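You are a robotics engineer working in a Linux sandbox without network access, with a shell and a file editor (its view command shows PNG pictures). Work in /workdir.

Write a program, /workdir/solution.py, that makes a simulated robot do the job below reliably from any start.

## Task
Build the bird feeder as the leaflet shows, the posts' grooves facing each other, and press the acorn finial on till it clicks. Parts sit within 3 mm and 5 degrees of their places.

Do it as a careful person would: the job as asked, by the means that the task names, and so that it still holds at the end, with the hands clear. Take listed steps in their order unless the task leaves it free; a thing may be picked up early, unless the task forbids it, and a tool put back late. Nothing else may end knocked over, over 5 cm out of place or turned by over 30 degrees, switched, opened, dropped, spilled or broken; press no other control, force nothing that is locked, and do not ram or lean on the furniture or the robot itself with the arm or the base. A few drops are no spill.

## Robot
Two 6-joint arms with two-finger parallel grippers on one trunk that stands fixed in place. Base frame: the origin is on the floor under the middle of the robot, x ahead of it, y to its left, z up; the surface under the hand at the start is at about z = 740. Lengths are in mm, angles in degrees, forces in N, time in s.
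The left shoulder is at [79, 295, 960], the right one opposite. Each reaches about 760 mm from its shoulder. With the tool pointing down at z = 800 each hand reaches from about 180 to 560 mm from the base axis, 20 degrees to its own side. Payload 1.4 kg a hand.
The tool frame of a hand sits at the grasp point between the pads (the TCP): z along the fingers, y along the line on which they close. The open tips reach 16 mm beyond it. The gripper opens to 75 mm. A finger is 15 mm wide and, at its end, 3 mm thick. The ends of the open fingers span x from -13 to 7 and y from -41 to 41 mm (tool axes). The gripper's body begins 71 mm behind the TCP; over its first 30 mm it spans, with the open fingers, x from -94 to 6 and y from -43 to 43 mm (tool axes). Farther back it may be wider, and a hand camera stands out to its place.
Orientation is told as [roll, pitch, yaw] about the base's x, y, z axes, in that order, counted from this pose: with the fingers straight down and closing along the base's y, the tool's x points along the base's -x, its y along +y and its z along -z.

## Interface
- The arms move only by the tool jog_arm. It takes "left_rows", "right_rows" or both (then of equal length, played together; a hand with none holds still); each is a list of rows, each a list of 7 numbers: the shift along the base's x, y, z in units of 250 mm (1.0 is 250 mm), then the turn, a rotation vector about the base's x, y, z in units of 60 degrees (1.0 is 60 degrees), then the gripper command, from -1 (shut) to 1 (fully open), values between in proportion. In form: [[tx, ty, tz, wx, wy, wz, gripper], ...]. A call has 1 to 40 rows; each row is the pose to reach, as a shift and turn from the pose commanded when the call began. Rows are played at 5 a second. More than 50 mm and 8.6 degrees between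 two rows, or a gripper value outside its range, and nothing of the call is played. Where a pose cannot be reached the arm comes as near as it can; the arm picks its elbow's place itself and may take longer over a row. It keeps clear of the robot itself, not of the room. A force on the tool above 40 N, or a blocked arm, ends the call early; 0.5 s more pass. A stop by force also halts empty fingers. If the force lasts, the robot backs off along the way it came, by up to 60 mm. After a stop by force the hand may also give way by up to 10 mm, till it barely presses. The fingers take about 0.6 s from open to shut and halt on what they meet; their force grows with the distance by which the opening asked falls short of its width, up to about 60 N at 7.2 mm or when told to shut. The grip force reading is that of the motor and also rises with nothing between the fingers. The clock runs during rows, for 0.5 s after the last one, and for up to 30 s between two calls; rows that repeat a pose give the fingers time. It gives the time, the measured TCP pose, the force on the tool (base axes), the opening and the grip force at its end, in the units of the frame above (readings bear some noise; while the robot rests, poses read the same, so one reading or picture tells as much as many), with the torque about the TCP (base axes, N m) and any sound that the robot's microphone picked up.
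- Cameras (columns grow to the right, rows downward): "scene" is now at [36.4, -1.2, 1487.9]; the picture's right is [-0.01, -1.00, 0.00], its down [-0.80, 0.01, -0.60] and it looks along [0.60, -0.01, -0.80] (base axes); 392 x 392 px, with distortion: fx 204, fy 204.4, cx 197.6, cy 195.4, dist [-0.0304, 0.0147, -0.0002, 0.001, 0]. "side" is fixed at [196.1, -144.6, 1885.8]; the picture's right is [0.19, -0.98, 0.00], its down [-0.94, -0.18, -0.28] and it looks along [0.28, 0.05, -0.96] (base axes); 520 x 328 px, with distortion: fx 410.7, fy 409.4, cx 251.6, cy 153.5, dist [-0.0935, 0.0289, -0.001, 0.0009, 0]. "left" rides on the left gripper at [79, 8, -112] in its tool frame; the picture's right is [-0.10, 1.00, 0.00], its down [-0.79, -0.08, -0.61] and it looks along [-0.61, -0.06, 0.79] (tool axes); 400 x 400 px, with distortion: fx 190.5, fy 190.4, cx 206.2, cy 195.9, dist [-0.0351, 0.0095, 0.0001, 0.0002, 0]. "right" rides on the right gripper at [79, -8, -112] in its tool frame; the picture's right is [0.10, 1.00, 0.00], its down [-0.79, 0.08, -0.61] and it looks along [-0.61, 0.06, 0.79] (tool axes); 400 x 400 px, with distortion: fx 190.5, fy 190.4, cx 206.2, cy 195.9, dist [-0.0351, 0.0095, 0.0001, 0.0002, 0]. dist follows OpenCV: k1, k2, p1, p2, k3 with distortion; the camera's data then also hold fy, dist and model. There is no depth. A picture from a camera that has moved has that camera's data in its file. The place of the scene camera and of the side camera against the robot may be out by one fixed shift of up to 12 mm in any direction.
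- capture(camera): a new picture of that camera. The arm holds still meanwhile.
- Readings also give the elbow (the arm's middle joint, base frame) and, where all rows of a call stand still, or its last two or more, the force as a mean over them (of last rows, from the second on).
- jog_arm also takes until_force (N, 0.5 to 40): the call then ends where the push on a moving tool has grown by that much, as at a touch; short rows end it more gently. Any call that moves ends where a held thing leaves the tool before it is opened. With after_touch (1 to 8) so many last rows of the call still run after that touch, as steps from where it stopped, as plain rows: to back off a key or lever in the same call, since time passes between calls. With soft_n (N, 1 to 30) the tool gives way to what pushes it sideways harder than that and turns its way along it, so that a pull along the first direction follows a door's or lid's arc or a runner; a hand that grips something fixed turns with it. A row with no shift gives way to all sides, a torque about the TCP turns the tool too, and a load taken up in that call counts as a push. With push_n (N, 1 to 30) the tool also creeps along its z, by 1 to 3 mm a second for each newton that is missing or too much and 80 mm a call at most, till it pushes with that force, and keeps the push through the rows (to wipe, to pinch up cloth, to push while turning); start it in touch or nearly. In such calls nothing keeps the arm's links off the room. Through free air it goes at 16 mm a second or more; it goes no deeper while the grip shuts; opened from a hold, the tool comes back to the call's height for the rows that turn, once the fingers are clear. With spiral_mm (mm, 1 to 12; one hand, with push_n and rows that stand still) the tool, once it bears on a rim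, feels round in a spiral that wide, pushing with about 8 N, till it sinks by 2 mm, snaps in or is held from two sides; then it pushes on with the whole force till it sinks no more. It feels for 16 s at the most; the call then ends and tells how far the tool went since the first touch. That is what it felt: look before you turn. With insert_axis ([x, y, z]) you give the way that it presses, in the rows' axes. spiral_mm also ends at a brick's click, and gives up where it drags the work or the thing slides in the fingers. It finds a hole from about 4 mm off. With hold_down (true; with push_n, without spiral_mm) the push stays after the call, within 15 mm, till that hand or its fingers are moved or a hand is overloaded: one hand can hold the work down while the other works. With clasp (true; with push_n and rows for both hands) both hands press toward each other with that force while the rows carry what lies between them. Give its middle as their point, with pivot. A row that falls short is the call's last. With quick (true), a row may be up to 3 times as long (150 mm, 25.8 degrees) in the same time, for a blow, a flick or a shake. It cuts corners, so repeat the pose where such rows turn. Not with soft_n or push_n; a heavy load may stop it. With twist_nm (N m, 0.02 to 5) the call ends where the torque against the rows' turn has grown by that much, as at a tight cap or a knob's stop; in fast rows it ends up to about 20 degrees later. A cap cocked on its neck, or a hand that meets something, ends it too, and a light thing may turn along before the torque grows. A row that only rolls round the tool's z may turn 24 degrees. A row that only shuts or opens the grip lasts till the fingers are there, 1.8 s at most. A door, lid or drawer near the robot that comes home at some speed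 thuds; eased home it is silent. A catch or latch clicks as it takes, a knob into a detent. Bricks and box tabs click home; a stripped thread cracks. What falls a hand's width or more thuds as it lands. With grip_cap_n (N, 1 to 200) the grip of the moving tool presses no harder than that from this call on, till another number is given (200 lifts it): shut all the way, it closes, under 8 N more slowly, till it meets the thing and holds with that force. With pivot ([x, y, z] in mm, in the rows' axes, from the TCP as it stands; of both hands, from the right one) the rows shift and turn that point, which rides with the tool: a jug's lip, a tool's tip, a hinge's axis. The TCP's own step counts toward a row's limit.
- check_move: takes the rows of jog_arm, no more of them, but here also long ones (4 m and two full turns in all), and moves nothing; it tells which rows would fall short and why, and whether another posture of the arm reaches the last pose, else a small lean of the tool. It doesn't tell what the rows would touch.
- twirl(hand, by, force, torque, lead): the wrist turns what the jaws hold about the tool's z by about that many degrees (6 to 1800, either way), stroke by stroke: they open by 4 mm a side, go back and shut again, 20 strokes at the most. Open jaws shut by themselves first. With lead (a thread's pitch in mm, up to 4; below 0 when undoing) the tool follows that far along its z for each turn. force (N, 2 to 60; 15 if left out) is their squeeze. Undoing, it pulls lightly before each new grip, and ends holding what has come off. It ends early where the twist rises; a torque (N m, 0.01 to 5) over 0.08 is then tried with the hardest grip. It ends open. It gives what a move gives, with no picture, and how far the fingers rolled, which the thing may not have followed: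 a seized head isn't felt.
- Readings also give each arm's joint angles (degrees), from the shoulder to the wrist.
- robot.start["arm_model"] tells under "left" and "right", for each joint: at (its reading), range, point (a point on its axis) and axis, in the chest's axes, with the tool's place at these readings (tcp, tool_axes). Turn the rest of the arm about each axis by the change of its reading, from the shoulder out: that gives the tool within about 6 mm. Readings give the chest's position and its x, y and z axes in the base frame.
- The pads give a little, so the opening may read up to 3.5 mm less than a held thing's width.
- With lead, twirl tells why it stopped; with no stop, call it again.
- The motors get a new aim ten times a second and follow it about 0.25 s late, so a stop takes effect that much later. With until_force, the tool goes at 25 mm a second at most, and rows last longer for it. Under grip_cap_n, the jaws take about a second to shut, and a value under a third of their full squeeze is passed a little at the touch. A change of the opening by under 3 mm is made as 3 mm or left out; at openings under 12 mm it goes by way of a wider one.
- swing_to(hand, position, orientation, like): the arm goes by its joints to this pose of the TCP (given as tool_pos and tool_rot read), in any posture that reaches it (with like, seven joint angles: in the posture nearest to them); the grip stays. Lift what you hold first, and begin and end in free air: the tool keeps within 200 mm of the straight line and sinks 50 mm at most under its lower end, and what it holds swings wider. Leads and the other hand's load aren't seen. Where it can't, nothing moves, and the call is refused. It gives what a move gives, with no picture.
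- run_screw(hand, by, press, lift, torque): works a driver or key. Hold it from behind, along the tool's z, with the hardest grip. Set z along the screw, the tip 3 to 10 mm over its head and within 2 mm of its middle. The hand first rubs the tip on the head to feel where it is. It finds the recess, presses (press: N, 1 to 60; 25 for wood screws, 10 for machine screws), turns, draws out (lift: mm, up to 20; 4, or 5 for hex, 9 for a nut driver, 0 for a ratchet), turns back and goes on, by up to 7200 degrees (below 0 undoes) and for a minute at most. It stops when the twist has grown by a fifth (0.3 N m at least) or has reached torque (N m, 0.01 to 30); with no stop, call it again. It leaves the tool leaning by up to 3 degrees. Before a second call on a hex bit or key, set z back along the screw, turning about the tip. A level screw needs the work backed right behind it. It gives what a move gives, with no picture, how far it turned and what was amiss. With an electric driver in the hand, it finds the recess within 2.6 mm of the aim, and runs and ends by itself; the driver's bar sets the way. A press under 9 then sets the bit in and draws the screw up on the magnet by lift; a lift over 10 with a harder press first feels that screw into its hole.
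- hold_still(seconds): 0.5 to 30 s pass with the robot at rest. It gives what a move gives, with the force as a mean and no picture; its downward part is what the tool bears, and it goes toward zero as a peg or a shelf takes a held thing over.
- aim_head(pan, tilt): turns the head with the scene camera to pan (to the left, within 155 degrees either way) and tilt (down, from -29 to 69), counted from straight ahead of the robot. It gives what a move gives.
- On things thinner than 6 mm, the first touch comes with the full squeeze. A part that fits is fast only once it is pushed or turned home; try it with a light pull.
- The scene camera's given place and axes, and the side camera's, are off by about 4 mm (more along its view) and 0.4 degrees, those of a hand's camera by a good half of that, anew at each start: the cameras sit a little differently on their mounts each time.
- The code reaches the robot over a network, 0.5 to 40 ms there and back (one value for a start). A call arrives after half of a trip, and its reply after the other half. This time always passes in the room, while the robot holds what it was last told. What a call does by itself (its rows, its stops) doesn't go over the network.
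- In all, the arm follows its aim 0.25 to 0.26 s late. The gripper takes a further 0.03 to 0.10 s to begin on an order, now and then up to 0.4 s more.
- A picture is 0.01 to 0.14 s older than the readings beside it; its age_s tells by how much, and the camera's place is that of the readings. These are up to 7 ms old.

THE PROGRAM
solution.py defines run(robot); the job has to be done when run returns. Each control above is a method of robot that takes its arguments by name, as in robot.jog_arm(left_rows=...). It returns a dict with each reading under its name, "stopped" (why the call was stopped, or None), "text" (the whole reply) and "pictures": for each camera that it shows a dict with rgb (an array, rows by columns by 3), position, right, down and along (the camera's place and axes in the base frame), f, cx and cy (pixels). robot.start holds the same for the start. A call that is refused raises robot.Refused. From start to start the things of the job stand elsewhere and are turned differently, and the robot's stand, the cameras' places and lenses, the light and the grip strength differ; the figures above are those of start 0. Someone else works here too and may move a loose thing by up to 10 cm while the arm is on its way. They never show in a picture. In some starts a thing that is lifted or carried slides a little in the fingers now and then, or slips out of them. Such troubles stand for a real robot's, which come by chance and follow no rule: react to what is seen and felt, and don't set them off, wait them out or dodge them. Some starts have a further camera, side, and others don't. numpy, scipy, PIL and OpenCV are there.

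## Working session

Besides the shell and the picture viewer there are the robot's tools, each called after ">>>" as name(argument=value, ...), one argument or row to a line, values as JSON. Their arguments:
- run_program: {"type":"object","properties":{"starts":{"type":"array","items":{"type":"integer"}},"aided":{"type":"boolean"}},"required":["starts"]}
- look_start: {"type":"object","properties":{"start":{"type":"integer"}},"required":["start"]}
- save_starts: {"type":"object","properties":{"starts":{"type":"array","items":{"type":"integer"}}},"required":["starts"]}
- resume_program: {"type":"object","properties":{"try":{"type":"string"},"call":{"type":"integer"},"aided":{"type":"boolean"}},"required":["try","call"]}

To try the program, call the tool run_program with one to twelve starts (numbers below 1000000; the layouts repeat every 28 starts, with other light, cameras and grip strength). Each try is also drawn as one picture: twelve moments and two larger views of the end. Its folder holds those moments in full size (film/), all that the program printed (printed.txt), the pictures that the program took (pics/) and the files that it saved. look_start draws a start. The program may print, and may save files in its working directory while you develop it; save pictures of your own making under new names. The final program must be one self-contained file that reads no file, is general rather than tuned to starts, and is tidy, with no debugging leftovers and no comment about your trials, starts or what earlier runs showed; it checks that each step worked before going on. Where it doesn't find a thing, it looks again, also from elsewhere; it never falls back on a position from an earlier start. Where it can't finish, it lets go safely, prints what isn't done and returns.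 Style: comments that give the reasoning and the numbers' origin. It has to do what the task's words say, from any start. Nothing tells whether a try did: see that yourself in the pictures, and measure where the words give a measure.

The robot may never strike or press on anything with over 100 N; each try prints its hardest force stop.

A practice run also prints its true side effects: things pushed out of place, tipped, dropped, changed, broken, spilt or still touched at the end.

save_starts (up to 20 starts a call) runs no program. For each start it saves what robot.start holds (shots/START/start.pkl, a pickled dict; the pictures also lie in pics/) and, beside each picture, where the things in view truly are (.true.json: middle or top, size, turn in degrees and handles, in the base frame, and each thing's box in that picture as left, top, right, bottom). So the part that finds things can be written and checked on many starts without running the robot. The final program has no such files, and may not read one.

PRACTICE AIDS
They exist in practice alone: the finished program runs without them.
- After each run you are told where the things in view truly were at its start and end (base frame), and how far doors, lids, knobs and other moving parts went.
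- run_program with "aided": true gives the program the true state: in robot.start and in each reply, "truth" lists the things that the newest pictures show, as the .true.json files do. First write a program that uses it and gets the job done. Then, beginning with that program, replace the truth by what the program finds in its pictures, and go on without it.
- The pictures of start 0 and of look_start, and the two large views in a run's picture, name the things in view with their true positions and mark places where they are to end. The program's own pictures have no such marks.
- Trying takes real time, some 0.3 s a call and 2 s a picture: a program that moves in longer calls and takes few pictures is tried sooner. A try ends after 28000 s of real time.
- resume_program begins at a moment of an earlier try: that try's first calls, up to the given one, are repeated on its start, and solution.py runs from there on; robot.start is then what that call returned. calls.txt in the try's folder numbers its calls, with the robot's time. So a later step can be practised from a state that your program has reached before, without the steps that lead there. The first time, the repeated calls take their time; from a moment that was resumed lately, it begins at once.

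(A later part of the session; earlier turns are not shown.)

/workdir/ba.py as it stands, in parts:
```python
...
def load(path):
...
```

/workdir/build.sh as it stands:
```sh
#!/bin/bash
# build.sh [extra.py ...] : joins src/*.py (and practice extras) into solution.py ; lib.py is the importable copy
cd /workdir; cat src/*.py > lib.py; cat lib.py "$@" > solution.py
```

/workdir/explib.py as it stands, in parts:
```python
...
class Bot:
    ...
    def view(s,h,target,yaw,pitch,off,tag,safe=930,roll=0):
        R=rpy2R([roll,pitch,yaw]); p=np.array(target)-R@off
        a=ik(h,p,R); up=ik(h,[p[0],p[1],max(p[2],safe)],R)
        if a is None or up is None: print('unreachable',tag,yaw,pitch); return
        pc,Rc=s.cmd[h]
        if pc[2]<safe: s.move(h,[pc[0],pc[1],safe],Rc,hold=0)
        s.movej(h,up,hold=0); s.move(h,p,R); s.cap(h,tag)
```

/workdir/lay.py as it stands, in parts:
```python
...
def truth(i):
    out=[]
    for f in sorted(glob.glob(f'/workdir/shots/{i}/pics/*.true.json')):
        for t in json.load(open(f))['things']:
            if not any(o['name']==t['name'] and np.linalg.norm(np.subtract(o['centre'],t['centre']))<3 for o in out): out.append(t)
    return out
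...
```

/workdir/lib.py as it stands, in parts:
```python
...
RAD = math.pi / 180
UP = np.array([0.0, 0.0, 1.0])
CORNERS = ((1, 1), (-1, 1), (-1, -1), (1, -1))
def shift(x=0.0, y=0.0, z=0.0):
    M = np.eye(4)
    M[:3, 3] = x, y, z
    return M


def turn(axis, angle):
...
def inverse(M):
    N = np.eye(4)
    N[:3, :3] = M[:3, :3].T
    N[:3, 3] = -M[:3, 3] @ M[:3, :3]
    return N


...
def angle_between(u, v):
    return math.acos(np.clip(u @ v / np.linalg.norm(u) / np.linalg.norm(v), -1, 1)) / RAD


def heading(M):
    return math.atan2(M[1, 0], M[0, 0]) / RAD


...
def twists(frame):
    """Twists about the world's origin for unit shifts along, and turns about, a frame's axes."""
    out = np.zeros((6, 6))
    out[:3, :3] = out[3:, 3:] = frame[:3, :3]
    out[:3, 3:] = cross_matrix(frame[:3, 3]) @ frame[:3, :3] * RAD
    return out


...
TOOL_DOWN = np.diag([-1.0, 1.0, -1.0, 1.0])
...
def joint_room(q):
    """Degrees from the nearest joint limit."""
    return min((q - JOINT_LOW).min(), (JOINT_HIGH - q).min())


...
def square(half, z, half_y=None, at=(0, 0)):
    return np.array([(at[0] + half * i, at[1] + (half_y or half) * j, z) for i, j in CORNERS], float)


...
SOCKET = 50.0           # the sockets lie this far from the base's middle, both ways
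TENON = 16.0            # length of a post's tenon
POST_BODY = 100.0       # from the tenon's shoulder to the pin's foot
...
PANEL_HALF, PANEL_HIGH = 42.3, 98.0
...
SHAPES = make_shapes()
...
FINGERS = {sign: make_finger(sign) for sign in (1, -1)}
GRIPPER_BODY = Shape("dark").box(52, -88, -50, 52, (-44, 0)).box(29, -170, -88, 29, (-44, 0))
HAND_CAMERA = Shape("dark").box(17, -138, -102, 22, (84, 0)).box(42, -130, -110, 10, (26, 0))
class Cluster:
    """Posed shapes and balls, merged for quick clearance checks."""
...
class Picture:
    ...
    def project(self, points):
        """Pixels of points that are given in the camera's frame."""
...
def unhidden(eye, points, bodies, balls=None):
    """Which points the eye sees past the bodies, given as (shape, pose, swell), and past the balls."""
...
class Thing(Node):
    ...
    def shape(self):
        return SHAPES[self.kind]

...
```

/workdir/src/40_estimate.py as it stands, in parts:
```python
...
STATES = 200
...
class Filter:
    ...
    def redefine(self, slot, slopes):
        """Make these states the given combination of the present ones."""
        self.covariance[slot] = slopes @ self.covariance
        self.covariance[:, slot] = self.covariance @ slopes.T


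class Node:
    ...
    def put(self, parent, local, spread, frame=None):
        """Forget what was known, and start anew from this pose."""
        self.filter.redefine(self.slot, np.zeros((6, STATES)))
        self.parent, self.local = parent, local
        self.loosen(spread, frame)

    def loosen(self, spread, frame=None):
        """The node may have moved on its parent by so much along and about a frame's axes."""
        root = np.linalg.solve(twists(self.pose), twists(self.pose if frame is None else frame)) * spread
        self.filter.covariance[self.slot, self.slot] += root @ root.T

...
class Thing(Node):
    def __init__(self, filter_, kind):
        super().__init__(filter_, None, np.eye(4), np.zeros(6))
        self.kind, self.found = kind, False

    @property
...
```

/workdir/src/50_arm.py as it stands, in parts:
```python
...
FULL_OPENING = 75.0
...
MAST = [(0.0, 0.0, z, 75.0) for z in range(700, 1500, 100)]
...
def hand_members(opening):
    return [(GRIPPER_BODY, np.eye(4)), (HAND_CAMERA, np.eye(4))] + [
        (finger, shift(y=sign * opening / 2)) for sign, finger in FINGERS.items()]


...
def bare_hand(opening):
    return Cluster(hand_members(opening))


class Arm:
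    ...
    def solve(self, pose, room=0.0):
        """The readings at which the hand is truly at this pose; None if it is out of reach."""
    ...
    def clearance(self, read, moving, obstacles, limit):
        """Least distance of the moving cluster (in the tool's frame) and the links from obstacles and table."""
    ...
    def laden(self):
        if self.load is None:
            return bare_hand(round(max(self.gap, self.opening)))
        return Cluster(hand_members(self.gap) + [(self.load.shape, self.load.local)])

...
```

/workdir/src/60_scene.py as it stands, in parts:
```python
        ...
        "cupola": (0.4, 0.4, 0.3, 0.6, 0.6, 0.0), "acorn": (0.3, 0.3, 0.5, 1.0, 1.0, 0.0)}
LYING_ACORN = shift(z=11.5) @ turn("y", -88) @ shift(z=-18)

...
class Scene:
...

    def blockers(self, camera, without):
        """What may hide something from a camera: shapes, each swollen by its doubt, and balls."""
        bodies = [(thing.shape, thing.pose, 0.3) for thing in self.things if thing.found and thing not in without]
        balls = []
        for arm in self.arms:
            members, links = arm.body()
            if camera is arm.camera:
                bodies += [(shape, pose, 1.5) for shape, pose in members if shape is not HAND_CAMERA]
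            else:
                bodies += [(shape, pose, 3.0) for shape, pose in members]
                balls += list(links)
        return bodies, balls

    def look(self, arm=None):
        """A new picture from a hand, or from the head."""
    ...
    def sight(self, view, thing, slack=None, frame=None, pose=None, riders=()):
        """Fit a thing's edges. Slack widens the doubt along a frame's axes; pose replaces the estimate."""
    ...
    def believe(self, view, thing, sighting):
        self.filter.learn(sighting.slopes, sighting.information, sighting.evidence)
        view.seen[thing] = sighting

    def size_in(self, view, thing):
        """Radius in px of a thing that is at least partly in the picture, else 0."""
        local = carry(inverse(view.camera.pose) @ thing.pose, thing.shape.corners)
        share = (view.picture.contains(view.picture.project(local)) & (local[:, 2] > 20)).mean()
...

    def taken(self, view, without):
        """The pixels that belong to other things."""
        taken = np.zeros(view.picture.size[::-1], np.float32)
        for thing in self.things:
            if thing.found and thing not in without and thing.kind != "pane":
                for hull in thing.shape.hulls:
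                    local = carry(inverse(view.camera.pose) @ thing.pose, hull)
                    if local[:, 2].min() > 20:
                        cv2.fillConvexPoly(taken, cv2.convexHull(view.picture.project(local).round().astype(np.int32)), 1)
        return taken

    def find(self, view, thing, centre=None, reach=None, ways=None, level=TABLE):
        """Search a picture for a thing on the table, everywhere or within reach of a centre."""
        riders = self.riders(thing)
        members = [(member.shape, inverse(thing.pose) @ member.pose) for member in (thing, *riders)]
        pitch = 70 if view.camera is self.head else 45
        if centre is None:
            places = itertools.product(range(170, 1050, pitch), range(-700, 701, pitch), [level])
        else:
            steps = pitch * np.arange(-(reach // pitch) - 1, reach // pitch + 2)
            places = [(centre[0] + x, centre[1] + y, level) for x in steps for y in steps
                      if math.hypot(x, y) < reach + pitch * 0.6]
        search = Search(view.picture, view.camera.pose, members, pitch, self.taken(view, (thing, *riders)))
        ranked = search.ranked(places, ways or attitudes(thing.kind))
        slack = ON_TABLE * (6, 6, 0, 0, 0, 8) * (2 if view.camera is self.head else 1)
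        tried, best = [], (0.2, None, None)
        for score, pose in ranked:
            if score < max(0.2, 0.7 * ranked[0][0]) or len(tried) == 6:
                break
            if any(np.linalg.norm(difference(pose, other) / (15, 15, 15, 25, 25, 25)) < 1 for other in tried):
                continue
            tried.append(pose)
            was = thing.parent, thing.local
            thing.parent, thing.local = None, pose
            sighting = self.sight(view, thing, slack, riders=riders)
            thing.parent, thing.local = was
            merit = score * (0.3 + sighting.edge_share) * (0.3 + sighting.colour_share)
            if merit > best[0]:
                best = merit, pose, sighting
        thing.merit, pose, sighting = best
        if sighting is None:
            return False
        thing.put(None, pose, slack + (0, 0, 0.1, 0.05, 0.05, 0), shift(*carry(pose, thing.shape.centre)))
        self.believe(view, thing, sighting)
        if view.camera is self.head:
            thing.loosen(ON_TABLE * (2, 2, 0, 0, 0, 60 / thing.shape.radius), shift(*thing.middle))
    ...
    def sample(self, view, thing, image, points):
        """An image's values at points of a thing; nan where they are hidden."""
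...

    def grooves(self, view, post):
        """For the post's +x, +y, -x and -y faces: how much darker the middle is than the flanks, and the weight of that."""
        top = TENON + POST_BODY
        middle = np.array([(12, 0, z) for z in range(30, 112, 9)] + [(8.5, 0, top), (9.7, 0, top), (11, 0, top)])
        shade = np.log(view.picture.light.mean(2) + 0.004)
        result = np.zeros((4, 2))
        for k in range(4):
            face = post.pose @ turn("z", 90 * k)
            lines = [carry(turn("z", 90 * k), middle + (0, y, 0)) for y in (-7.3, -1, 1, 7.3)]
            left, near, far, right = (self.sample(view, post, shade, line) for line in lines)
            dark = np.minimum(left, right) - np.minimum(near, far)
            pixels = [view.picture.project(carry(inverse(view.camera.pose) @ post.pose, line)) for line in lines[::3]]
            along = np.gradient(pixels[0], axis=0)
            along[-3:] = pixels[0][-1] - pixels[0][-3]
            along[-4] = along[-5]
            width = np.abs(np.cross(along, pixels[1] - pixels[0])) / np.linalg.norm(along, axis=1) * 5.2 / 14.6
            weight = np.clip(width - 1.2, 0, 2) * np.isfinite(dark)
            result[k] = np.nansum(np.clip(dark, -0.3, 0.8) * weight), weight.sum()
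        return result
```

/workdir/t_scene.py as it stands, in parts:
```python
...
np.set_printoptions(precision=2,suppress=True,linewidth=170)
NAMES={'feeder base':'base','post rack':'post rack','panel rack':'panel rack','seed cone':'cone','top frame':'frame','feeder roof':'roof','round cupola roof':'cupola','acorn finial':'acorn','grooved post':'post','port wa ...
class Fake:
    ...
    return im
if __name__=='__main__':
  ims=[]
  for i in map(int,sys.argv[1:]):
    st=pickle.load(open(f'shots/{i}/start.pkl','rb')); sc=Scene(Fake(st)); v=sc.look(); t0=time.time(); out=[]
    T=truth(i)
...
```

```bash
cd /workdir && python - <<'E'
p='/workdir/src/60_scene.py'; s=open(p).read()
a=s.index('    def grooves(')
s=s[:a]+'''    def note_grooves(self, view, post):
        """Add to the evidence for a groove in the post's +x, +y, -x and -y faces.

        A groove is darker than its flanks by 0.5 or more in log light, wood grain by 0.2 at most.
        """
        top = TENON + POST_BODY
        shade = np.log(view.picture.light.mean(2) + 0.004)
        to_camera = inverse(view.camera.pose) @ post.pose
        for k, middle in itertools.product(range(4), (np.linspace((12, 0, 30), (12, 0, top - 5), 10),
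                                                      np.linspace((8.5, 0, top), (11, 0, top), 3))):
            lines = [carry(turn("z", 90 * k), middle + (0, y, 0)) for y in (-7.3, -1, 1, 7.3)]
            left, near, far, right = (self.sample(view, post, shade, line) for line in lines)
            dark = np.minimum(left, right) - np.minimum(near, far)
            one, other = (view.picture.project(carry(to_camera, line)) for line in lines[::3])
            along = one[-1] - one[0]
            width = np.abs((other - one) @ (along[1], -along[0])) / np.linalg.norm(along) * 5.2 / 14.6
            post.grooves[k] += np.nansum((np.clip(dark, 0, 0.7) - 0.35) * np.clip(width - 1.2, 0, 2))
        pairs = post.grooves + np.roll(post.grooves, -1)
        k = int(pairs.argmax())
        if k:
            post.rename_axes(turn("z", 90 * k))
            post.grooves = np.roll(post.grooves, -k)

    def confirm(self, view, thing, slack, frame=None):
        """Is the thing where it should be, or within slack of it? If so, learn from it."""
        tight = view.seen.get(thing) or self.sight(view, thing)
        wide = self.sight(view, thing, np.array(slack, float), frame)
        if wide.good and (not tight.good or wide.score > 1.12 * tight.score + 6):
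            thing.loosen(slack, frame)
            self.believe(view, thing, wide)
        elif tight.good and thing not in view.seen:
            self.believe(view, thing, tight)
        return thing in view.seen

    def vantage(self, arm, point, distance, probes, unlike=(), hidden=(), margin=35.0):
        """Readings at which a hand's camera sees the probe points, from a direction unlike those given."""
        choices = []
        for azimuth, tilt, far in itertools.product(range(-180, 180, 20), range(-15, 80, 15), (1.0, 1.25, 1.6)):
            pose = turn("z", azimuth) @ turn("y", -tilt) @ TOOL_DOWN
            pose[:3, 3] = point - pose[:3, :3] @ (arm.mount[:3, 3] + far * distance * SIGHT_LINE)
            read = arm.solve(pose, 6)
            if read is not None:
                way = pose[:3, :3] @ SIGHT_LINE
                cost = (np.abs(read - arm.read).max() / 150 + 1.5 * (far - 1) + abs(tilt - 30) / 100
                        + sum(3 * (way @ other) ** 2 for other in unlike))
                choices.append((cost, len(choices), read, pose))
        moving, obstacles = arm.laden(), self.obstacles(arm)
        bodies, balls = self.blockers(arm.camera, hidden, arm)
        best = math.inf, None
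        for cost, _, read, pose in sorted(choices):
            if cost > best[0]:
                break
            cost += 4 * (1 - unhidden(carry(pose, arm.mount[:3, 3]), probes, bodies, balls).mean())
            if cost < best[0] and arm.clearance(read, moving, obstacles, margin) >= margin:
                best = cost, read
        return best[1]
'''
s=s.replace('''        view.seen[thing] = sighting

    def size_in''','''        view.seen[thing] = sighting
        if thing.kind == "post" and view.camera is not self.head:
            self.note_grooves(view, thing)

    def size_in''')
s=s.replace('''    def blockers(self, camera, without):
        """What may hide something from a camera: shapes, each swollen by its doubt, and balls."""''','''    def blockers(self, camera, without, absent=None):
        """What may hide something from a camera: shapes, each with a swell in mm, and balls."""''')
s=s.replace('''            members, links = arm.body()
            if camera is arm.camera:''','''            members, links = arm.body()
            if arm is absent:
                continue
            if camera is arm.camera:''')
s=s.replace("if merit > best[0]:","if merit > best[0] and sighting.edge_share > 0.45:").replace("(0.2, None, None)","(0.3, None, None)")
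s=s.replace('''LYING_ACORN =''','''# The middle of the part of a hand's picture that the fingers leave free, in the tool's axes.
SIGHT_LINE = np.array([-0.26, 0.0, 0.966])
LYING_ACORN =''')
open(p,'w').write(s)
p='/workdir/src/40_estimate.py'; s=open(p).read()
s=s.replace('''        self.kind, self.found = kind, False
''','''        self.kind, self.found, self.grooves = kind, False, np.zeros(4)

    def rename_axes(self, rotation):
        """The thing stands as it stood, but its axes turn out to be these."""
        self.local = self.local @ rotation
        self.filter.redefine(self.slot, twists(rotation).T @ np.eye(STATES)[self.slot])
''')
open(p,'w').write(s)
E
cat > src/70_plan.py <<'E'


# ---------------------------------------------------------------------------
# Planning: which hand takes a part how, and by way of which places.
# ---------------------------------------------------------------------------

FINGER_ROOM = 18.0   # the open fingers are this much wider than the part
BACK_OFF = 45.0      # along the fingers, before a grip and after it
HOVER = 24.0         # over the mouth of a seat: clear of the posts' pins, with 10 mm to spare


class Grip:
    """The tool's pose in a part's frame. The point on the part lies depth mm past the TCP."""

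    def __init__(self, point, azimuth, tilt, depth, width, cost=0.0):
        self.pose = shift(*point) @ turn("z", azimuth) @ turn("y", -tilt) @ TOOL_DOWN @ shift(z=-depth)
        self.point, self.width, self.cost = np.array([0.0, 0.0, depth]), width, cost
        self.opening = min(width + FINGER_ROOM, FULL_OPENING)


def low_grip(x, y, azimuth, tilt, width):
    """A grip on a low part, with the fingertips (4 mm past the point, 7 to the side) 2.5 mm over its underside."""
    return Grip((x, y, 2.5 + 4 * math.cos(tilt * RAD) + 7 * abs(math.sin(tilt * RAD))), azimuth, tilt, 12, width)


@functools.lru_cache(maxsize=None)
def grips_for(kind):
    square_on, all_round, tilts = range(0, 360, 90), range(0, 360, 20), range(-20, 76, 5)
    if kind == "post":
        grips = [Grip((0, 0, 94), a, t, 4, 24) for a in square_on for t in tilts]
        grips += [Grip((0, 0, 80), a, t, 7, 24, 1.0) for a in square_on for t in range(50, 111, 10)]
    elif kind in ("wall", "pane"):
        grips = [Grip((x * math.cos(a * RAD), 0, PANEL_HIGH - 12), a, t, 5, 4, abs(x) / 40)
                 for a in (0, 180) for t in tilts for x in (0, -18, 18)]
    elif kind == "frame":
        grips = [low_grip(*carry(turn("z", a), (x, y, 0))[:2], a, t, 25)
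                 for a in square_on for y in (50.5, -50.5) for x in (0,) for t in tilts]
    elif kind == "roof":
        grips = [Grip((0, 0, 58), a, t, depth, 38, (depth - 6) / 10) for a in square_on for t in tilts for depth in (6, 9)]
    elif kind == "acorn":
        grips = [Grip((0, 0, 21), a, t, 9, 24) for a in (0, 180) for t in range(50, 106, 5)]
    else:
        grips = [low_grip(0, 0, a, t, 2 * SHAPES[kind].corners[:, 0].max()) for a in all_round for t in range(-10, 51, 10)]
    part = Cluster([(SHAPES[kind], np.eye(4))])
    return [grip for grip in grips if part.gap(bare_hand(round(grip.width + 4)), grip.pose, 2.0) > 0.9]


class Seat:
    """A place for a part. It goes in from above by depth mm; guides are the posts whose tops lead it."""

    def __init__(self, parent, local, depth, guides=(), cost=0.0):
        self.parent, self.local, self.depth, self.guides, self.cost = parent, local, depth, guides, cost

    def turned(self, yaw):
        return Seat(self.parent, self.local @ turn("z", yaw), self.depth, self.guides, self.cost)

    @property
    def pose(self):
        pose = self.local if self.parent is None else self.parent.pose @ self.local
        if not self.guides:
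            return pose
        tops = carry(inverse(pose), [carry(post.pose, (0, 0, TENON + POST_BODY)) for post in self.guides])[:, :2]
        meant = (tops / SOCKET).round() * SOCKET
        angle = (meant[:, 0] * tops[:, 1] - meant[:, 1] * tops[:, 0]).sum() / (meant ** 2).sum() / RAD
        return pose @ shift(*(tops - meant).mean(0)) @ turn("z", angle)


class Planner:
    """Cheapest series of carries that brings a part from its present seat to one of the goals."""

    def __init__(self, scene, part, shunned=()):
        self.scene, self.part, self.shunned = scene, part, shunned
        self.obstacles = Cluster([(thing.shape, thing.pose) for thing in scene.things
                                  if thing.found and thing is not part], MAST)
        self.reaches, self.rooms = {}, {}

    def reach(self, arm, grip, seat):
        """Cost of the postures at one end of a carry, with their readings; None if any is out of reach."""
        key = arm, grip, seat
        if key not in self.reaches:
            pose = seat.pose @ grip.pose
            self.reaches[key], reads = None, []
            for way in (pose, shift(z=seat.depth + HOVER) @ pose, pose @ shift(z=-BACK_OFF)):
                reads.append(arm.solve(way, 2.5))
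                if reads[-1] is None:
                    return None
            room = min(joint_room(read) for read in reads)
            lean = angle_between(pose[:3, 2], -UP)
            self.reaches[key] = 12 / (room + 3) + (lean / 60) ** 2 + (reads[0][4] / 70) ** 2, reads
        return self.reaches[key]

    def room(self, arm, grip, seat):
        """Cost of the clearance there; inf if the hand would touch something."""
        key = arm, grip, seat
        if key not in self.rooms:
            hand, reads = bare_hand(round(grip.opening)), self.reach(arm, grip, seat)[1]
            gap = arm.clearance(reads[0], hand, self.obstacles, 2.0)
            body = bare_hand(None)
            gaps = [arm.clearance(read, body, self.obstacles, 20.0) for read in (*reads, (reads[0] + reads[2]) / 2)]
            gaps += [arm.clearance(reads[2], hand, self.obstacles, 8.0) * 2.5]
            self.rooms[key] = math.inf if gap < 1.6 or min(gaps) < 5 else 10 / min(gaps) - 0.5
        return self.rooms[key]

    def carry(self, origin, seats, arms=None, grips=None):
        """The best single carry from origin (None: the part is in the hand), as (cost, arm, grip, seat)."""
        choices = []
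        for arm, grip in itertools.product(arms or self.scene.arms, grips or grips_for(self.part.kind)):
            start = self.reach(arm, grip, origin) if origin else (0.0,)
            for seat in seats if start else ():
                end = self.reach(arm, grip, seat)
                if end:
                    cost = start[0] + end[0] + grip.cost + seat.cost + 1.5 * list(self.shunned).count((arm, grip))
                    choices.append((cost, arm, grip, seat))
        best = math.inf, None, None, None
        for cost, arm, grip, seat in sorted(choices, key=lambda choice: choice[0]):
            if cost > best[0]:
                break
            cost += self.room(arm, grip, origin) if origin else 0.0
            if cost < best[0]:
                cost += self.room(arm, grip, seat)
                if cost < best[0]:
                    best = cost, arm, grip, seat
        return best

    def journey(self, origin, goals, stops, penalty=4.0):
        """Cost and list of carries, with up to two stops on the way; each stop costs the penalty."""
        direct = self.carry(origin, goals)
        best = direct[0], [direct]
        if best[0] < penalty + 2:
            return best
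        firsts = [leg for leg in (self.carry(origin, [stop]) for stop in stops) if leg[1]]
        for first in sorted(firsts, key=lambda leg: leg[0]):
            if first[0] + penalty + 1 < best[0]:
                last = self.carry(first[3], goals)
                if first[0] + penalty + last[0] < best[0]:
                    best = first[0] + penalty + last[0], [first, last]
        if best[0] == math.inf:
            lasts = [(stop, leg) for stop, leg in ((stop, self.carry(stop, goals)) for stop in stops) if leg[1]]
            for first, (stop, last) in itertools.product(firsts, lasts):
                if first[0] + last[0] + 2 * penalty < best[0]:
                    middle = self.carry(first[3], [stop])
                    if first[0] + middle[0] + last[0] + 2 * penalty < best[0]:
                        best = first[0] + middle[0] + last[0] + 2 * penalty, [first, middle, last]
        return best
E
python - <<'E'
p='/workdir/src/50_arm.py'; s=open(p).read()
s=s.replace('''    return [(GRIPPER_BODY, np.eye(4)), (HAND_CAMERA, np.eye(4))] + [
        (finger, shift(y=sign * opening / 2)) for sign, finger in FINGERS.items()]
''','''    """The hand's shapes in the tool's frame; without an opening, all but the fingers."""
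    return [(GRIPPER_BODY, np.eye(4)), (HAND_CAMERA, np.eye(4))] + [
        (finger, shift(y=sign * opening / 2)) for sign, finger in FINGERS.items() if opening is not None]
''')
open(p,'w').write(s)
E
./build.sh
cat > t_plan.py <<'E'
from t_scene import *
import models0
def truth_scene(i):
    st=pickle.load(open(f'shots/{i}/start.pkl','rb')); sc=Scene(Fake(st)); v=sc.look(); T=truth(i)
    sc.find(v,sc.leaflet)
    if not sc.leaflet.found: print('no leaflet')
    for th in sc.loose[1:]:
        tr=[t for t in T if NAMES[t['name']]==th.kind]
        if tr:
            t=tr[0]; c=t['centre']
            th.put(None,shift(c[0],c[1],740)@turn('z',t['yaw'])@(LYING_ACORN if th.kind=='acorn' else np.eye(4)),np.zeros(6))
        else:
            ps=np.array([t['centre'] for t in T if t['name']=='grooved post'])
            if not sc.find(v,th): print('no rack')
            if heading(th.pose)>0: th.local=th.local@turn('z',180)
    for t in sc.things[1:]: t.found=True
    return sc
def show(legs): return '+'.join('%s%d'%(a.name[0],angle_between(g.pose[:3,2],-UP)) if a else '-' for c,a,g,s in legs)
if __name__=='__main__':
  for i in map(int,sys.argv[1:]):
    sc=truth_scene(i); t0=time.time(); out=[]; base=sc.base
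    def do(part,goals,stops=(),depth=0):
        c,legs=Planner(sc,part).journey(Seat(None,part.pose,depth),goals,stops)
        out.append('%s %.0f %s'%(part.kind[:2],c,show(legs)))
        seat=legs[-1][3] or goals[0]; part.put(None,seat.pose,np.zeros(6))
    def all_(seat,step): return [seat.turned(a) for a in range(0,360,step)]
    do(sc.cone,all_(Seat(base,shift(z=24),12),20))
    socks=[Seat(base,shift(50*a,50*b,8)@turn('z',180+90*k),16) for k,(a,b) in enumerate(CORNERS)]
    free=sorted(socks,key=lambda s:-np.hypot(*(s.pose[:2,3]-(60,200))))
    for p in sorted(sc.posts,key=lambda p:p.middle[1]):
        do(p,[free[0]],[t for s in free for t in all_(s,90)],16); free.pop(0)
    for p,k in zip(sc.panels,(0,2,1,3)): do(p,all_(Seat(base,turn('z',90*k)@shift(0,50,24),100),180),(),20)
    do(sc.frame,all_(Seat(base,shift(z=124),11),90))
    do(sc.roof,all_(Seat(base,shift(z=128),8),90))
    do(sc.cupola,all_(Seat(base,shift(z=194),28),20))
    do(sc.acorn,all_(Seat(base,shift(z=212),10),15))
    print(i,'%.0fs'%(time.time()-t0),' | '.join(out),flush=True)
E
python t_plan.py $(seq 0 13) > /tmp/a.txt & python t_plan.py $(seq 14 27) > /tmp/b.txt; wait; cat /tmp/a.txt /tmp/b.txt
```

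```text
0 1s co 1 r19 | po 7 l39+r19 | po 2 l39 | po 6 l34+r19 | po 1 l34 | wa 1 l29 | wa 3 l45 | pa 2 l29 | pa 4 r50 | fr 1 r19 | ro 2 r45 | cu 1 r29 | ac inf -
1 1s co 1 l19 | po 6 l19+r14 | po 1 l19 | po 1 l19 | po 1 l14 | wa 1 l25 | wa 3 l39 | pa 1 l25 | pa 2 r34 | fr 1 r9 | ro 2 r39 | cu 2 r39 | ac inf -
2 1s co 1 r9 | po 3 l0 | po 1 l14 | po 1 l14 | po 1 l9 | wa 1 l19 | wa 1 l19 | pa 5 l45 | pa 1 l4 | fr 1 r9 | ro inf - | cu 1 r19 | ac 4 l70
3 1s co 1 r19 | po 6 l19+r29 | po 6 r70 | po 6 l25+r19 | po 1 l29 | wa 4 l50 | wa 2 l34 | pa inf - | pa 2 l34 | fr 1 r19 | ro 1 r29 | cu 1 r29 | ac 3 r80
4 1s co 1 r29 | po 7 l39+r14 | po 2 l34 | po 6 l29+r14 | po 1 l25 | wa 1 l25 | wa 2 l39 | pa 1 l25 | pa 3 r34 | fr 1 r14 | ro 3 r50 | cu 2 r39 | ac inf -
5 1s co inf - | po 6 l34+r14 | po 6 l34+r9 | po 1 l29 | po 1 l29 | wa 5 l50 | wa 1 l19 | pa 1 l25 | pa 1 l25 | fr 1 r14 | ro inf - | cu inf - | ac inf -
6 2s co 1 r9 | po 6 l34+r9 | po 1 l29 | po 6 l29+r9 | po 1 l25 | wa 1 l19 | wa 1 l25 | pa 2 l29 | pa 1 l19 | fr 1 r9 | ro inf - | cu 1 r19 | ac 3 r75
7 1s co 1 r0 | po 6 l19+r19 | po 1 l25 | po 1 l19 | po 1 l19 | wa 1 l25 | wa 4 l45 | pa 2 l39 | pa 1 l25 | fr 1 r14 | ro 1 r25 | cu 1 r29 | ac 3 l75
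8 1s co 1 r19 | po 6 l25+r29 | po 1 l34 | po 6 l29+r14 | po 1 l29 | wa 2 l34 | wa 5 l54 | pa 2 r39 | pa 1 r29 | fr 1 r19 | ro inf - | cu 1 r29 | ac inf -
9 1s co 1 r29 | po 6 l34+r14 | po 1 l29 | po 3 l39 | po 1 l19 | wa 2 l34 | wa 1 l19 | pa 1 l25 | pa 1 r25 | fr 1 r9 | ro 1 r19 | cu 2 r39 | ac inf -
10 1s co 1 r19 | po 1 l14 | po 1 l14 | po 2 l0 | po 1 l14 | wa 1 l9 | wa 1 l14 | pa 1 l9 | pa 1 l19 | fr 1 r9 | ro 1 r19 | cu 1 r29 | ac 4 r75
11 1s co 1 r19 | po 6 l19+l14 | po 1 l19 | po 3 l25 | po 1 l19 | wa 1 l19 | wa 1 l19 | pa 1 l14 | pa 2 l25 | fr 1 r19 | ro 2 r34 | cu 1 r39 | ac inf -
12 1s co 1 r9 | po 6 l29+r14 | po 1 l29 | po 6 l29+l14 | po 1 l29 | wa 1 l29 | wa 1 l25 | pa 3 l45 | pa 1 l25 | fr 1 r14 | ro 1 r25 | cu 1 r39 | ac 2 r75
13 1s co 1 r19 | po 2 l14 | po 1 l14 | po 1 l4 | po 1 l14 | wa 2 l29 | wa 1 l14 | pa 1 l19 | pa 1 l25 | fr 1 r14 | ro inf - | cu 1 l19 | ac 3 l75
14 1s co 4 l50 | po 6 l19+r25 | po 6 l19+l29 | po 2 l19 | po 1 l19 | wa 3 l34 | wa inf - | pa 2 l39 | pa 1 l29 | fr 1 r25 | ro inf - | cu 2 l39 | ac inf -
15 1s co 1 r39 | po 9 l29+l54 | po 13 l25+l45+r34 | po 1 l34 | po 3 l19 | wa 2 l39 | wa 4 l54 | pa inf - | pa inf - | fr inf - | ro inf - | cu inf - | ac inf -
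16 1s co 1 l39 | po 8 l29+l50 | po 1 l29 | po 7 l29+l34 | po 1 l29 | wa 2 l39 | wa 1 l25 | pa 1 l25 | pa inf - | fr inf - | ro inf - | cu 1 l29 | ac inf -
17 3s co inf - | po inf - | po 2 l29 | po 1 l19 | po 1 l19 | wa 5 l54 | wa 1 l29 | pa 1 l25 | pa 2 r29 | fr 1 r19 | ro inf - | cu 2 r39 | ac inf -
18 1s co 1 r19 | po 6 l29+r19 | po 6 l29+r0 | po 1 l25 | po 1 l25 | wa 1 l25 | wa 2 l34 | pa 3 r45 | pa 2 l29 | fr 1 r14 | ro inf - | cu 3 r50 | ac 2 r65
19 1s co 1 l19 | po 6 l29+r14 | po 1 l25 | po 6 l19+r9 | po 1 l19 | wa 1 l19 | wa 3 l45 | pa 1 l29 | pa 1 l25 | fr 1 r9 | ro 1 r19 | cu 1 r29 | ac inf -
20 2s co 1 r9 | po 8 l19+l50 | po 1 l25 | po 2 l29 | po 1 l19 | wa 2 l25 | wa 4 l45 | pa inf - | pa 1 l29 | fr inf - | ro inf - | cu 1 r29 | ac inf -
21 1s co 1 r9 | po 6 l19+r19 | po 5 r65 | po 2 l25 | po 1 l19 | wa inf - | wa 3 l34 | pa 1 l29 | pa 1 r29 | fr 1 r14 | ro inf - | cu 1 l39 | ac 2 r59
22 1s co 1 r19 | po 8 l50+r29 | po 4 r65 | po 6 l29+r25 | po 1 l29 | wa inf - | wa 5 l54 | pa 3 l45 | pa 3 r39 | fr 1 r29 | ro inf - | cu 1 r39 | ac 2 r59
23 1s co 1 r19 | po 6 l19+r14 | po 3 l29 | po 1 l19 | po 1 l19 | wa 1 l19 | wa 1 l19 | pa 2 l34 | pa 1 l19 | fr 1 r9 | ro 1 r19 | cu 2 l19 | ac inf -
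24 1s co 1 r29 | po 3 r34 | po 6 l19+r4 | po 1 l29 | po 1 l25 | wa inf - | wa 4 l45 | pa 3 l45 | pa 2 l34 | fr 1 r14 | ro 1 r34 | cu 2 r19 | ac 2 r59
25 1s co 1 l19 | po 7 l0+l29 | po 1 l25 | po 2 l9 | po 1 l19 | wa 1 l25 | wa 1 l29 | pa 1 l25 | pa 4 l50 | fr 1 r29 | ro 3 r45 | cu 1 l29 | ac 3 l75
26 1s co 1 r19 | po 3 l34 | po 4 l34 | po 1 l19 | po 1 l14 | wa inf - | wa 2 l29 | pa 2 l34 | pa 1 l25 | fr 1 r14 | ro 1 r25 | cu 1 l29 | ac inf -
27 1s co 1 r9 | po 8 l50+r19 | po inf - | po 3 l45 | po 2 l50 | wa 5 l54 | wa 2 l34 | pa 2 l39 | pa 2 r39 | fr 1 r14 | ro 2 r29 | cu 2 r39 | ac inf -
```

```bash
cd /workdir && cat > t_why.py <<'E'
from t_plan import *
def why(sc,part,seats,arms=None):
    pl=Planner(sc,part)
    for arm in arms or sc.arms:
        ok={}
        for s in seats:
            for g in grips_for(part.kind):
                t=round(angle_between(g.pose[:3,2],-UP))
                if pl.reach(arm,g,s): ok[t]=ok.get(t) or pl.room(arm,g,s)<math.inf
        print('   ',arm.name,' '.join(str(t)+('' if v else 'x') for t,v in sorted(ok.items())))
if __name__=='__main__':
  for i in (2,5,6,8,13,17,18,20):
    sc=truth_scene(i); print(i,'leaflet',sc.leaflet.pose[:2,3],heading(sc.leaflet.pose),'roof',sc.roof.pose[:2,3],'base',sc.base.pose[:2,3])
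    why(sc,sc.roof,[Seat(None,sc.roof.pose,0)],[sc.right])
    why(sc,sc.roof,[Seat(sc.base,shift(z=128)@turn('z',a),8) for a in (0,90,180,270)],[sc.right])
E
python t_why.py
```

```text
2 leaflet [ 557.35 -461.33] -41.77108466877391 roof [ 539. -450.] base [376. -16.]
    right 0x 5x 10x 15x 20x 25x 30x 35x 40x 45x 50x 55x 60x 65x 70x 75x
    right 0 5 10 15 20 25 30 35 40 45 50 55 60 65 70 75
5 leaflet [ 449.81 -336.11] -17.23654960737878 roof [ 562. -425.] base [409.  -7.]
    right 0x 5x 10x 15x 20x 25x 30x 35x 40x 45x 50x 55x 60x 65x 70x 75x
    right 10 15 20 25 30 35 40 45 50 55 60 65 70 75
6 leaflet [ 491.64 -509.35] -33.46353811574728 roof [ 545. -372.] base [345. -49.]
    right 0x 5x 10x 15x 20x 25x 30x 35x 40x 45x 50x 55x 60x 65x 70x 75x
    right 0 5 10 15 20 25 30 35 40 45 50 55 60 65 70 75
8 leaflet [ 567.4  -360.71] -30.395515666135644 roof [ 735. -408.] base [513. -50.]
    right 65x 70x 75x
    right 25 30 35 40 45 50 55 60 65 70 75
13 leaflet [ 518.68 -255.8 ] -25.64860490074236 roof [ 605. -315.] base [420.  55.]
    right 20x 25x 30x 35x 40x 45x 50x 55x 60x 65x 70x 75x
    right 25 30 35 40 45 50 55 60 65 70 75
17 leaflet [ 502.32 -261.25] -21.602526392672328 roof [ 526. -368.] base [485.  -4.]
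    right 0x 5x 10x 15x 20x 25x 30x 35x 40x 45x 50x 55x 60x 65x 70x 75x
    right 25 30 35 40 45 50 55 60 65 70 75
18 leaflet [ 508.06 -481.85] -33.86621657052002 roof [ 551. -436.] base [457. -24.]
    right 0x 5x 10x 15x 20x 25x 30x 35x 40x 45x 50x 55x 60x 65x 70x 75x
    right 15 20 25 30 35 40 45 50 55 60 65 70 75
20 leaflet [ 464.33 -307.31] -18.67816938074267 roof [ 657. -358.] base [477. -29.]
    right 30x 35x 40x 45x 50x 55x 60x 65x 70x 75x
    right 20 25 30 35 40 45 50 55 60 65 70 75
```

```bash
cd /workdir && python - <<'E'
p='/workdir/src/60_scene.py'; s=open(p).read()
a=s.index('    def taken('); b=s.index('    def find(')
s=s[:a]+'''    def taken(self, view, without):
        """The pixels that belong to other things and to the arms."""
        taken, to_camera = np.zeros(view.picture.size[::-1], np.float32), inverse(view.camera.pose)
        bodies, balls = self.blockers(view.camera, without)
        hulls = [carry(pose, hull) for shape, pose, _ in bodies if shape.colour != "glass" for hull in shape.hulls]
        hulls += [ball[:3] + np.vstack([square(ball[3], -ball[3]), square(ball[3], ball[3])]) for ball in balls]
        for hull in hulls:
            local = carry(to_camera, hull)
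            if local[:, 2].min() > 20:
                cv2.fillConvexPoly(taken, cv2.convexHull(view.picture.project(local).round().astype(np.int32)), 1)
        return taken

'''+s[b:]
open(p,'w').write(s)
p='t_plan.py'; s=open(p).read()
s=s.replace("sc.find(v,sc.leaflet)\n    if not sc.leaflet.found: print('no leaflet')","sc.find(v,sc.leaflet,(850,0),200)\n    if not sc.leaflet.found: print('no leaflet')")
s=s.replace("if not sc.leaflet.found: print('no leaflet')","if not sc.leaflet.found: sc.leaflet.put(None,shift(880,0,740),np.zeros(6)); sc.leaflet.found=True")
s=s.replace("print(i,'%.0fs'%(time.time()-t0),","print(i,sc.leaflet.pose[:2,3].round(),")
open(p,'w').write(s)
E
./build.sh; python t_plan.py $(seq 0 13) > /tmp/a.txt & python t_plan.py $(seq 14 27) > /tmp/b.txt; wait; cat /tmp/a.txt /tmp/b.txt | sed 's/ | ac.*//' | grep inf
```

```text
3 [ 817. -107.] co 1 r19 | po 6 l19+r29 | po 7 l25+l34 | po 6 l25+r19 | po 1 l29 | wa 4 l50 | wa 2 l34 | pa inf - | pa 2 l34 | fr 1 r19 | ro 1 r29 | cu 1 r29
14 [ 857. -137.] co 4 l50 | po 6 l19+r25 | po 6 l19+l29 | po 2 l19 | po 1 l19 | wa 3 l34 | wa inf - | pa 2 l39 | pa 1 l29 | fr 1 r14 | ro 2 r29 | cu 2 l39
15 [882. -39.] co 1 r39 | po 9 l29+l54 | po 13 l25+l45+r34 | po 1 l34 | po 3 l39 | wa 2 l39 | wa 4 l54 | pa inf - | pa inf - | fr 2 r39 | ro 2 r45 | cu 3 l49
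21 [763. -43.] co 1 r9 | po 6 l19+r19 | po 5 r65 | po 2 l25 | po 1 l19 | wa inf - | wa 3 l34 | pa 1 l29 | pa 1 r29 | fr 1 r14 | ro 1 r25 | cu 1 l39
22 [845.  18.] co 1 r19 | po 8 l50+r29 | po 4 r65 | po 6 l29+r25 | po 1 l29 | wa inf - | wa 5 l54 | pa 3 l45 | pa 3 r39 | fr 1 r25 | ro 2 r39 | cu 1 r39
24 [ 812. -108.] co 1 r29 | po 3 r34 | po 6 l19+r4 | po 1 l29 | po 1 l25 | wa inf - | wa 4 l45 | pa 3 l45 | pa 2 l34 | fr 1 r14 | ro 1 r34 | cu 2 r19
26 [719. -39.] co 1 r19 | po 3 l34 | po 4 l34 | po 1 l19 | po 1 l14 | wa inf - | wa 2 l29 | pa 2 l34 | pa 1 l25 | fr 1 r14 | ro 1 r25 | cu 1 l29
27 [ 886. -103.] co 1 r9 | po 9 l50+r19 | po inf - | po 4 l45 | po 2 l50 | wa 5 l54 | wa 2 l34 | pa 2 l39 | pa 2 r39 | fr 1 r14 | ro 2 r29 | cu 2 r39
```

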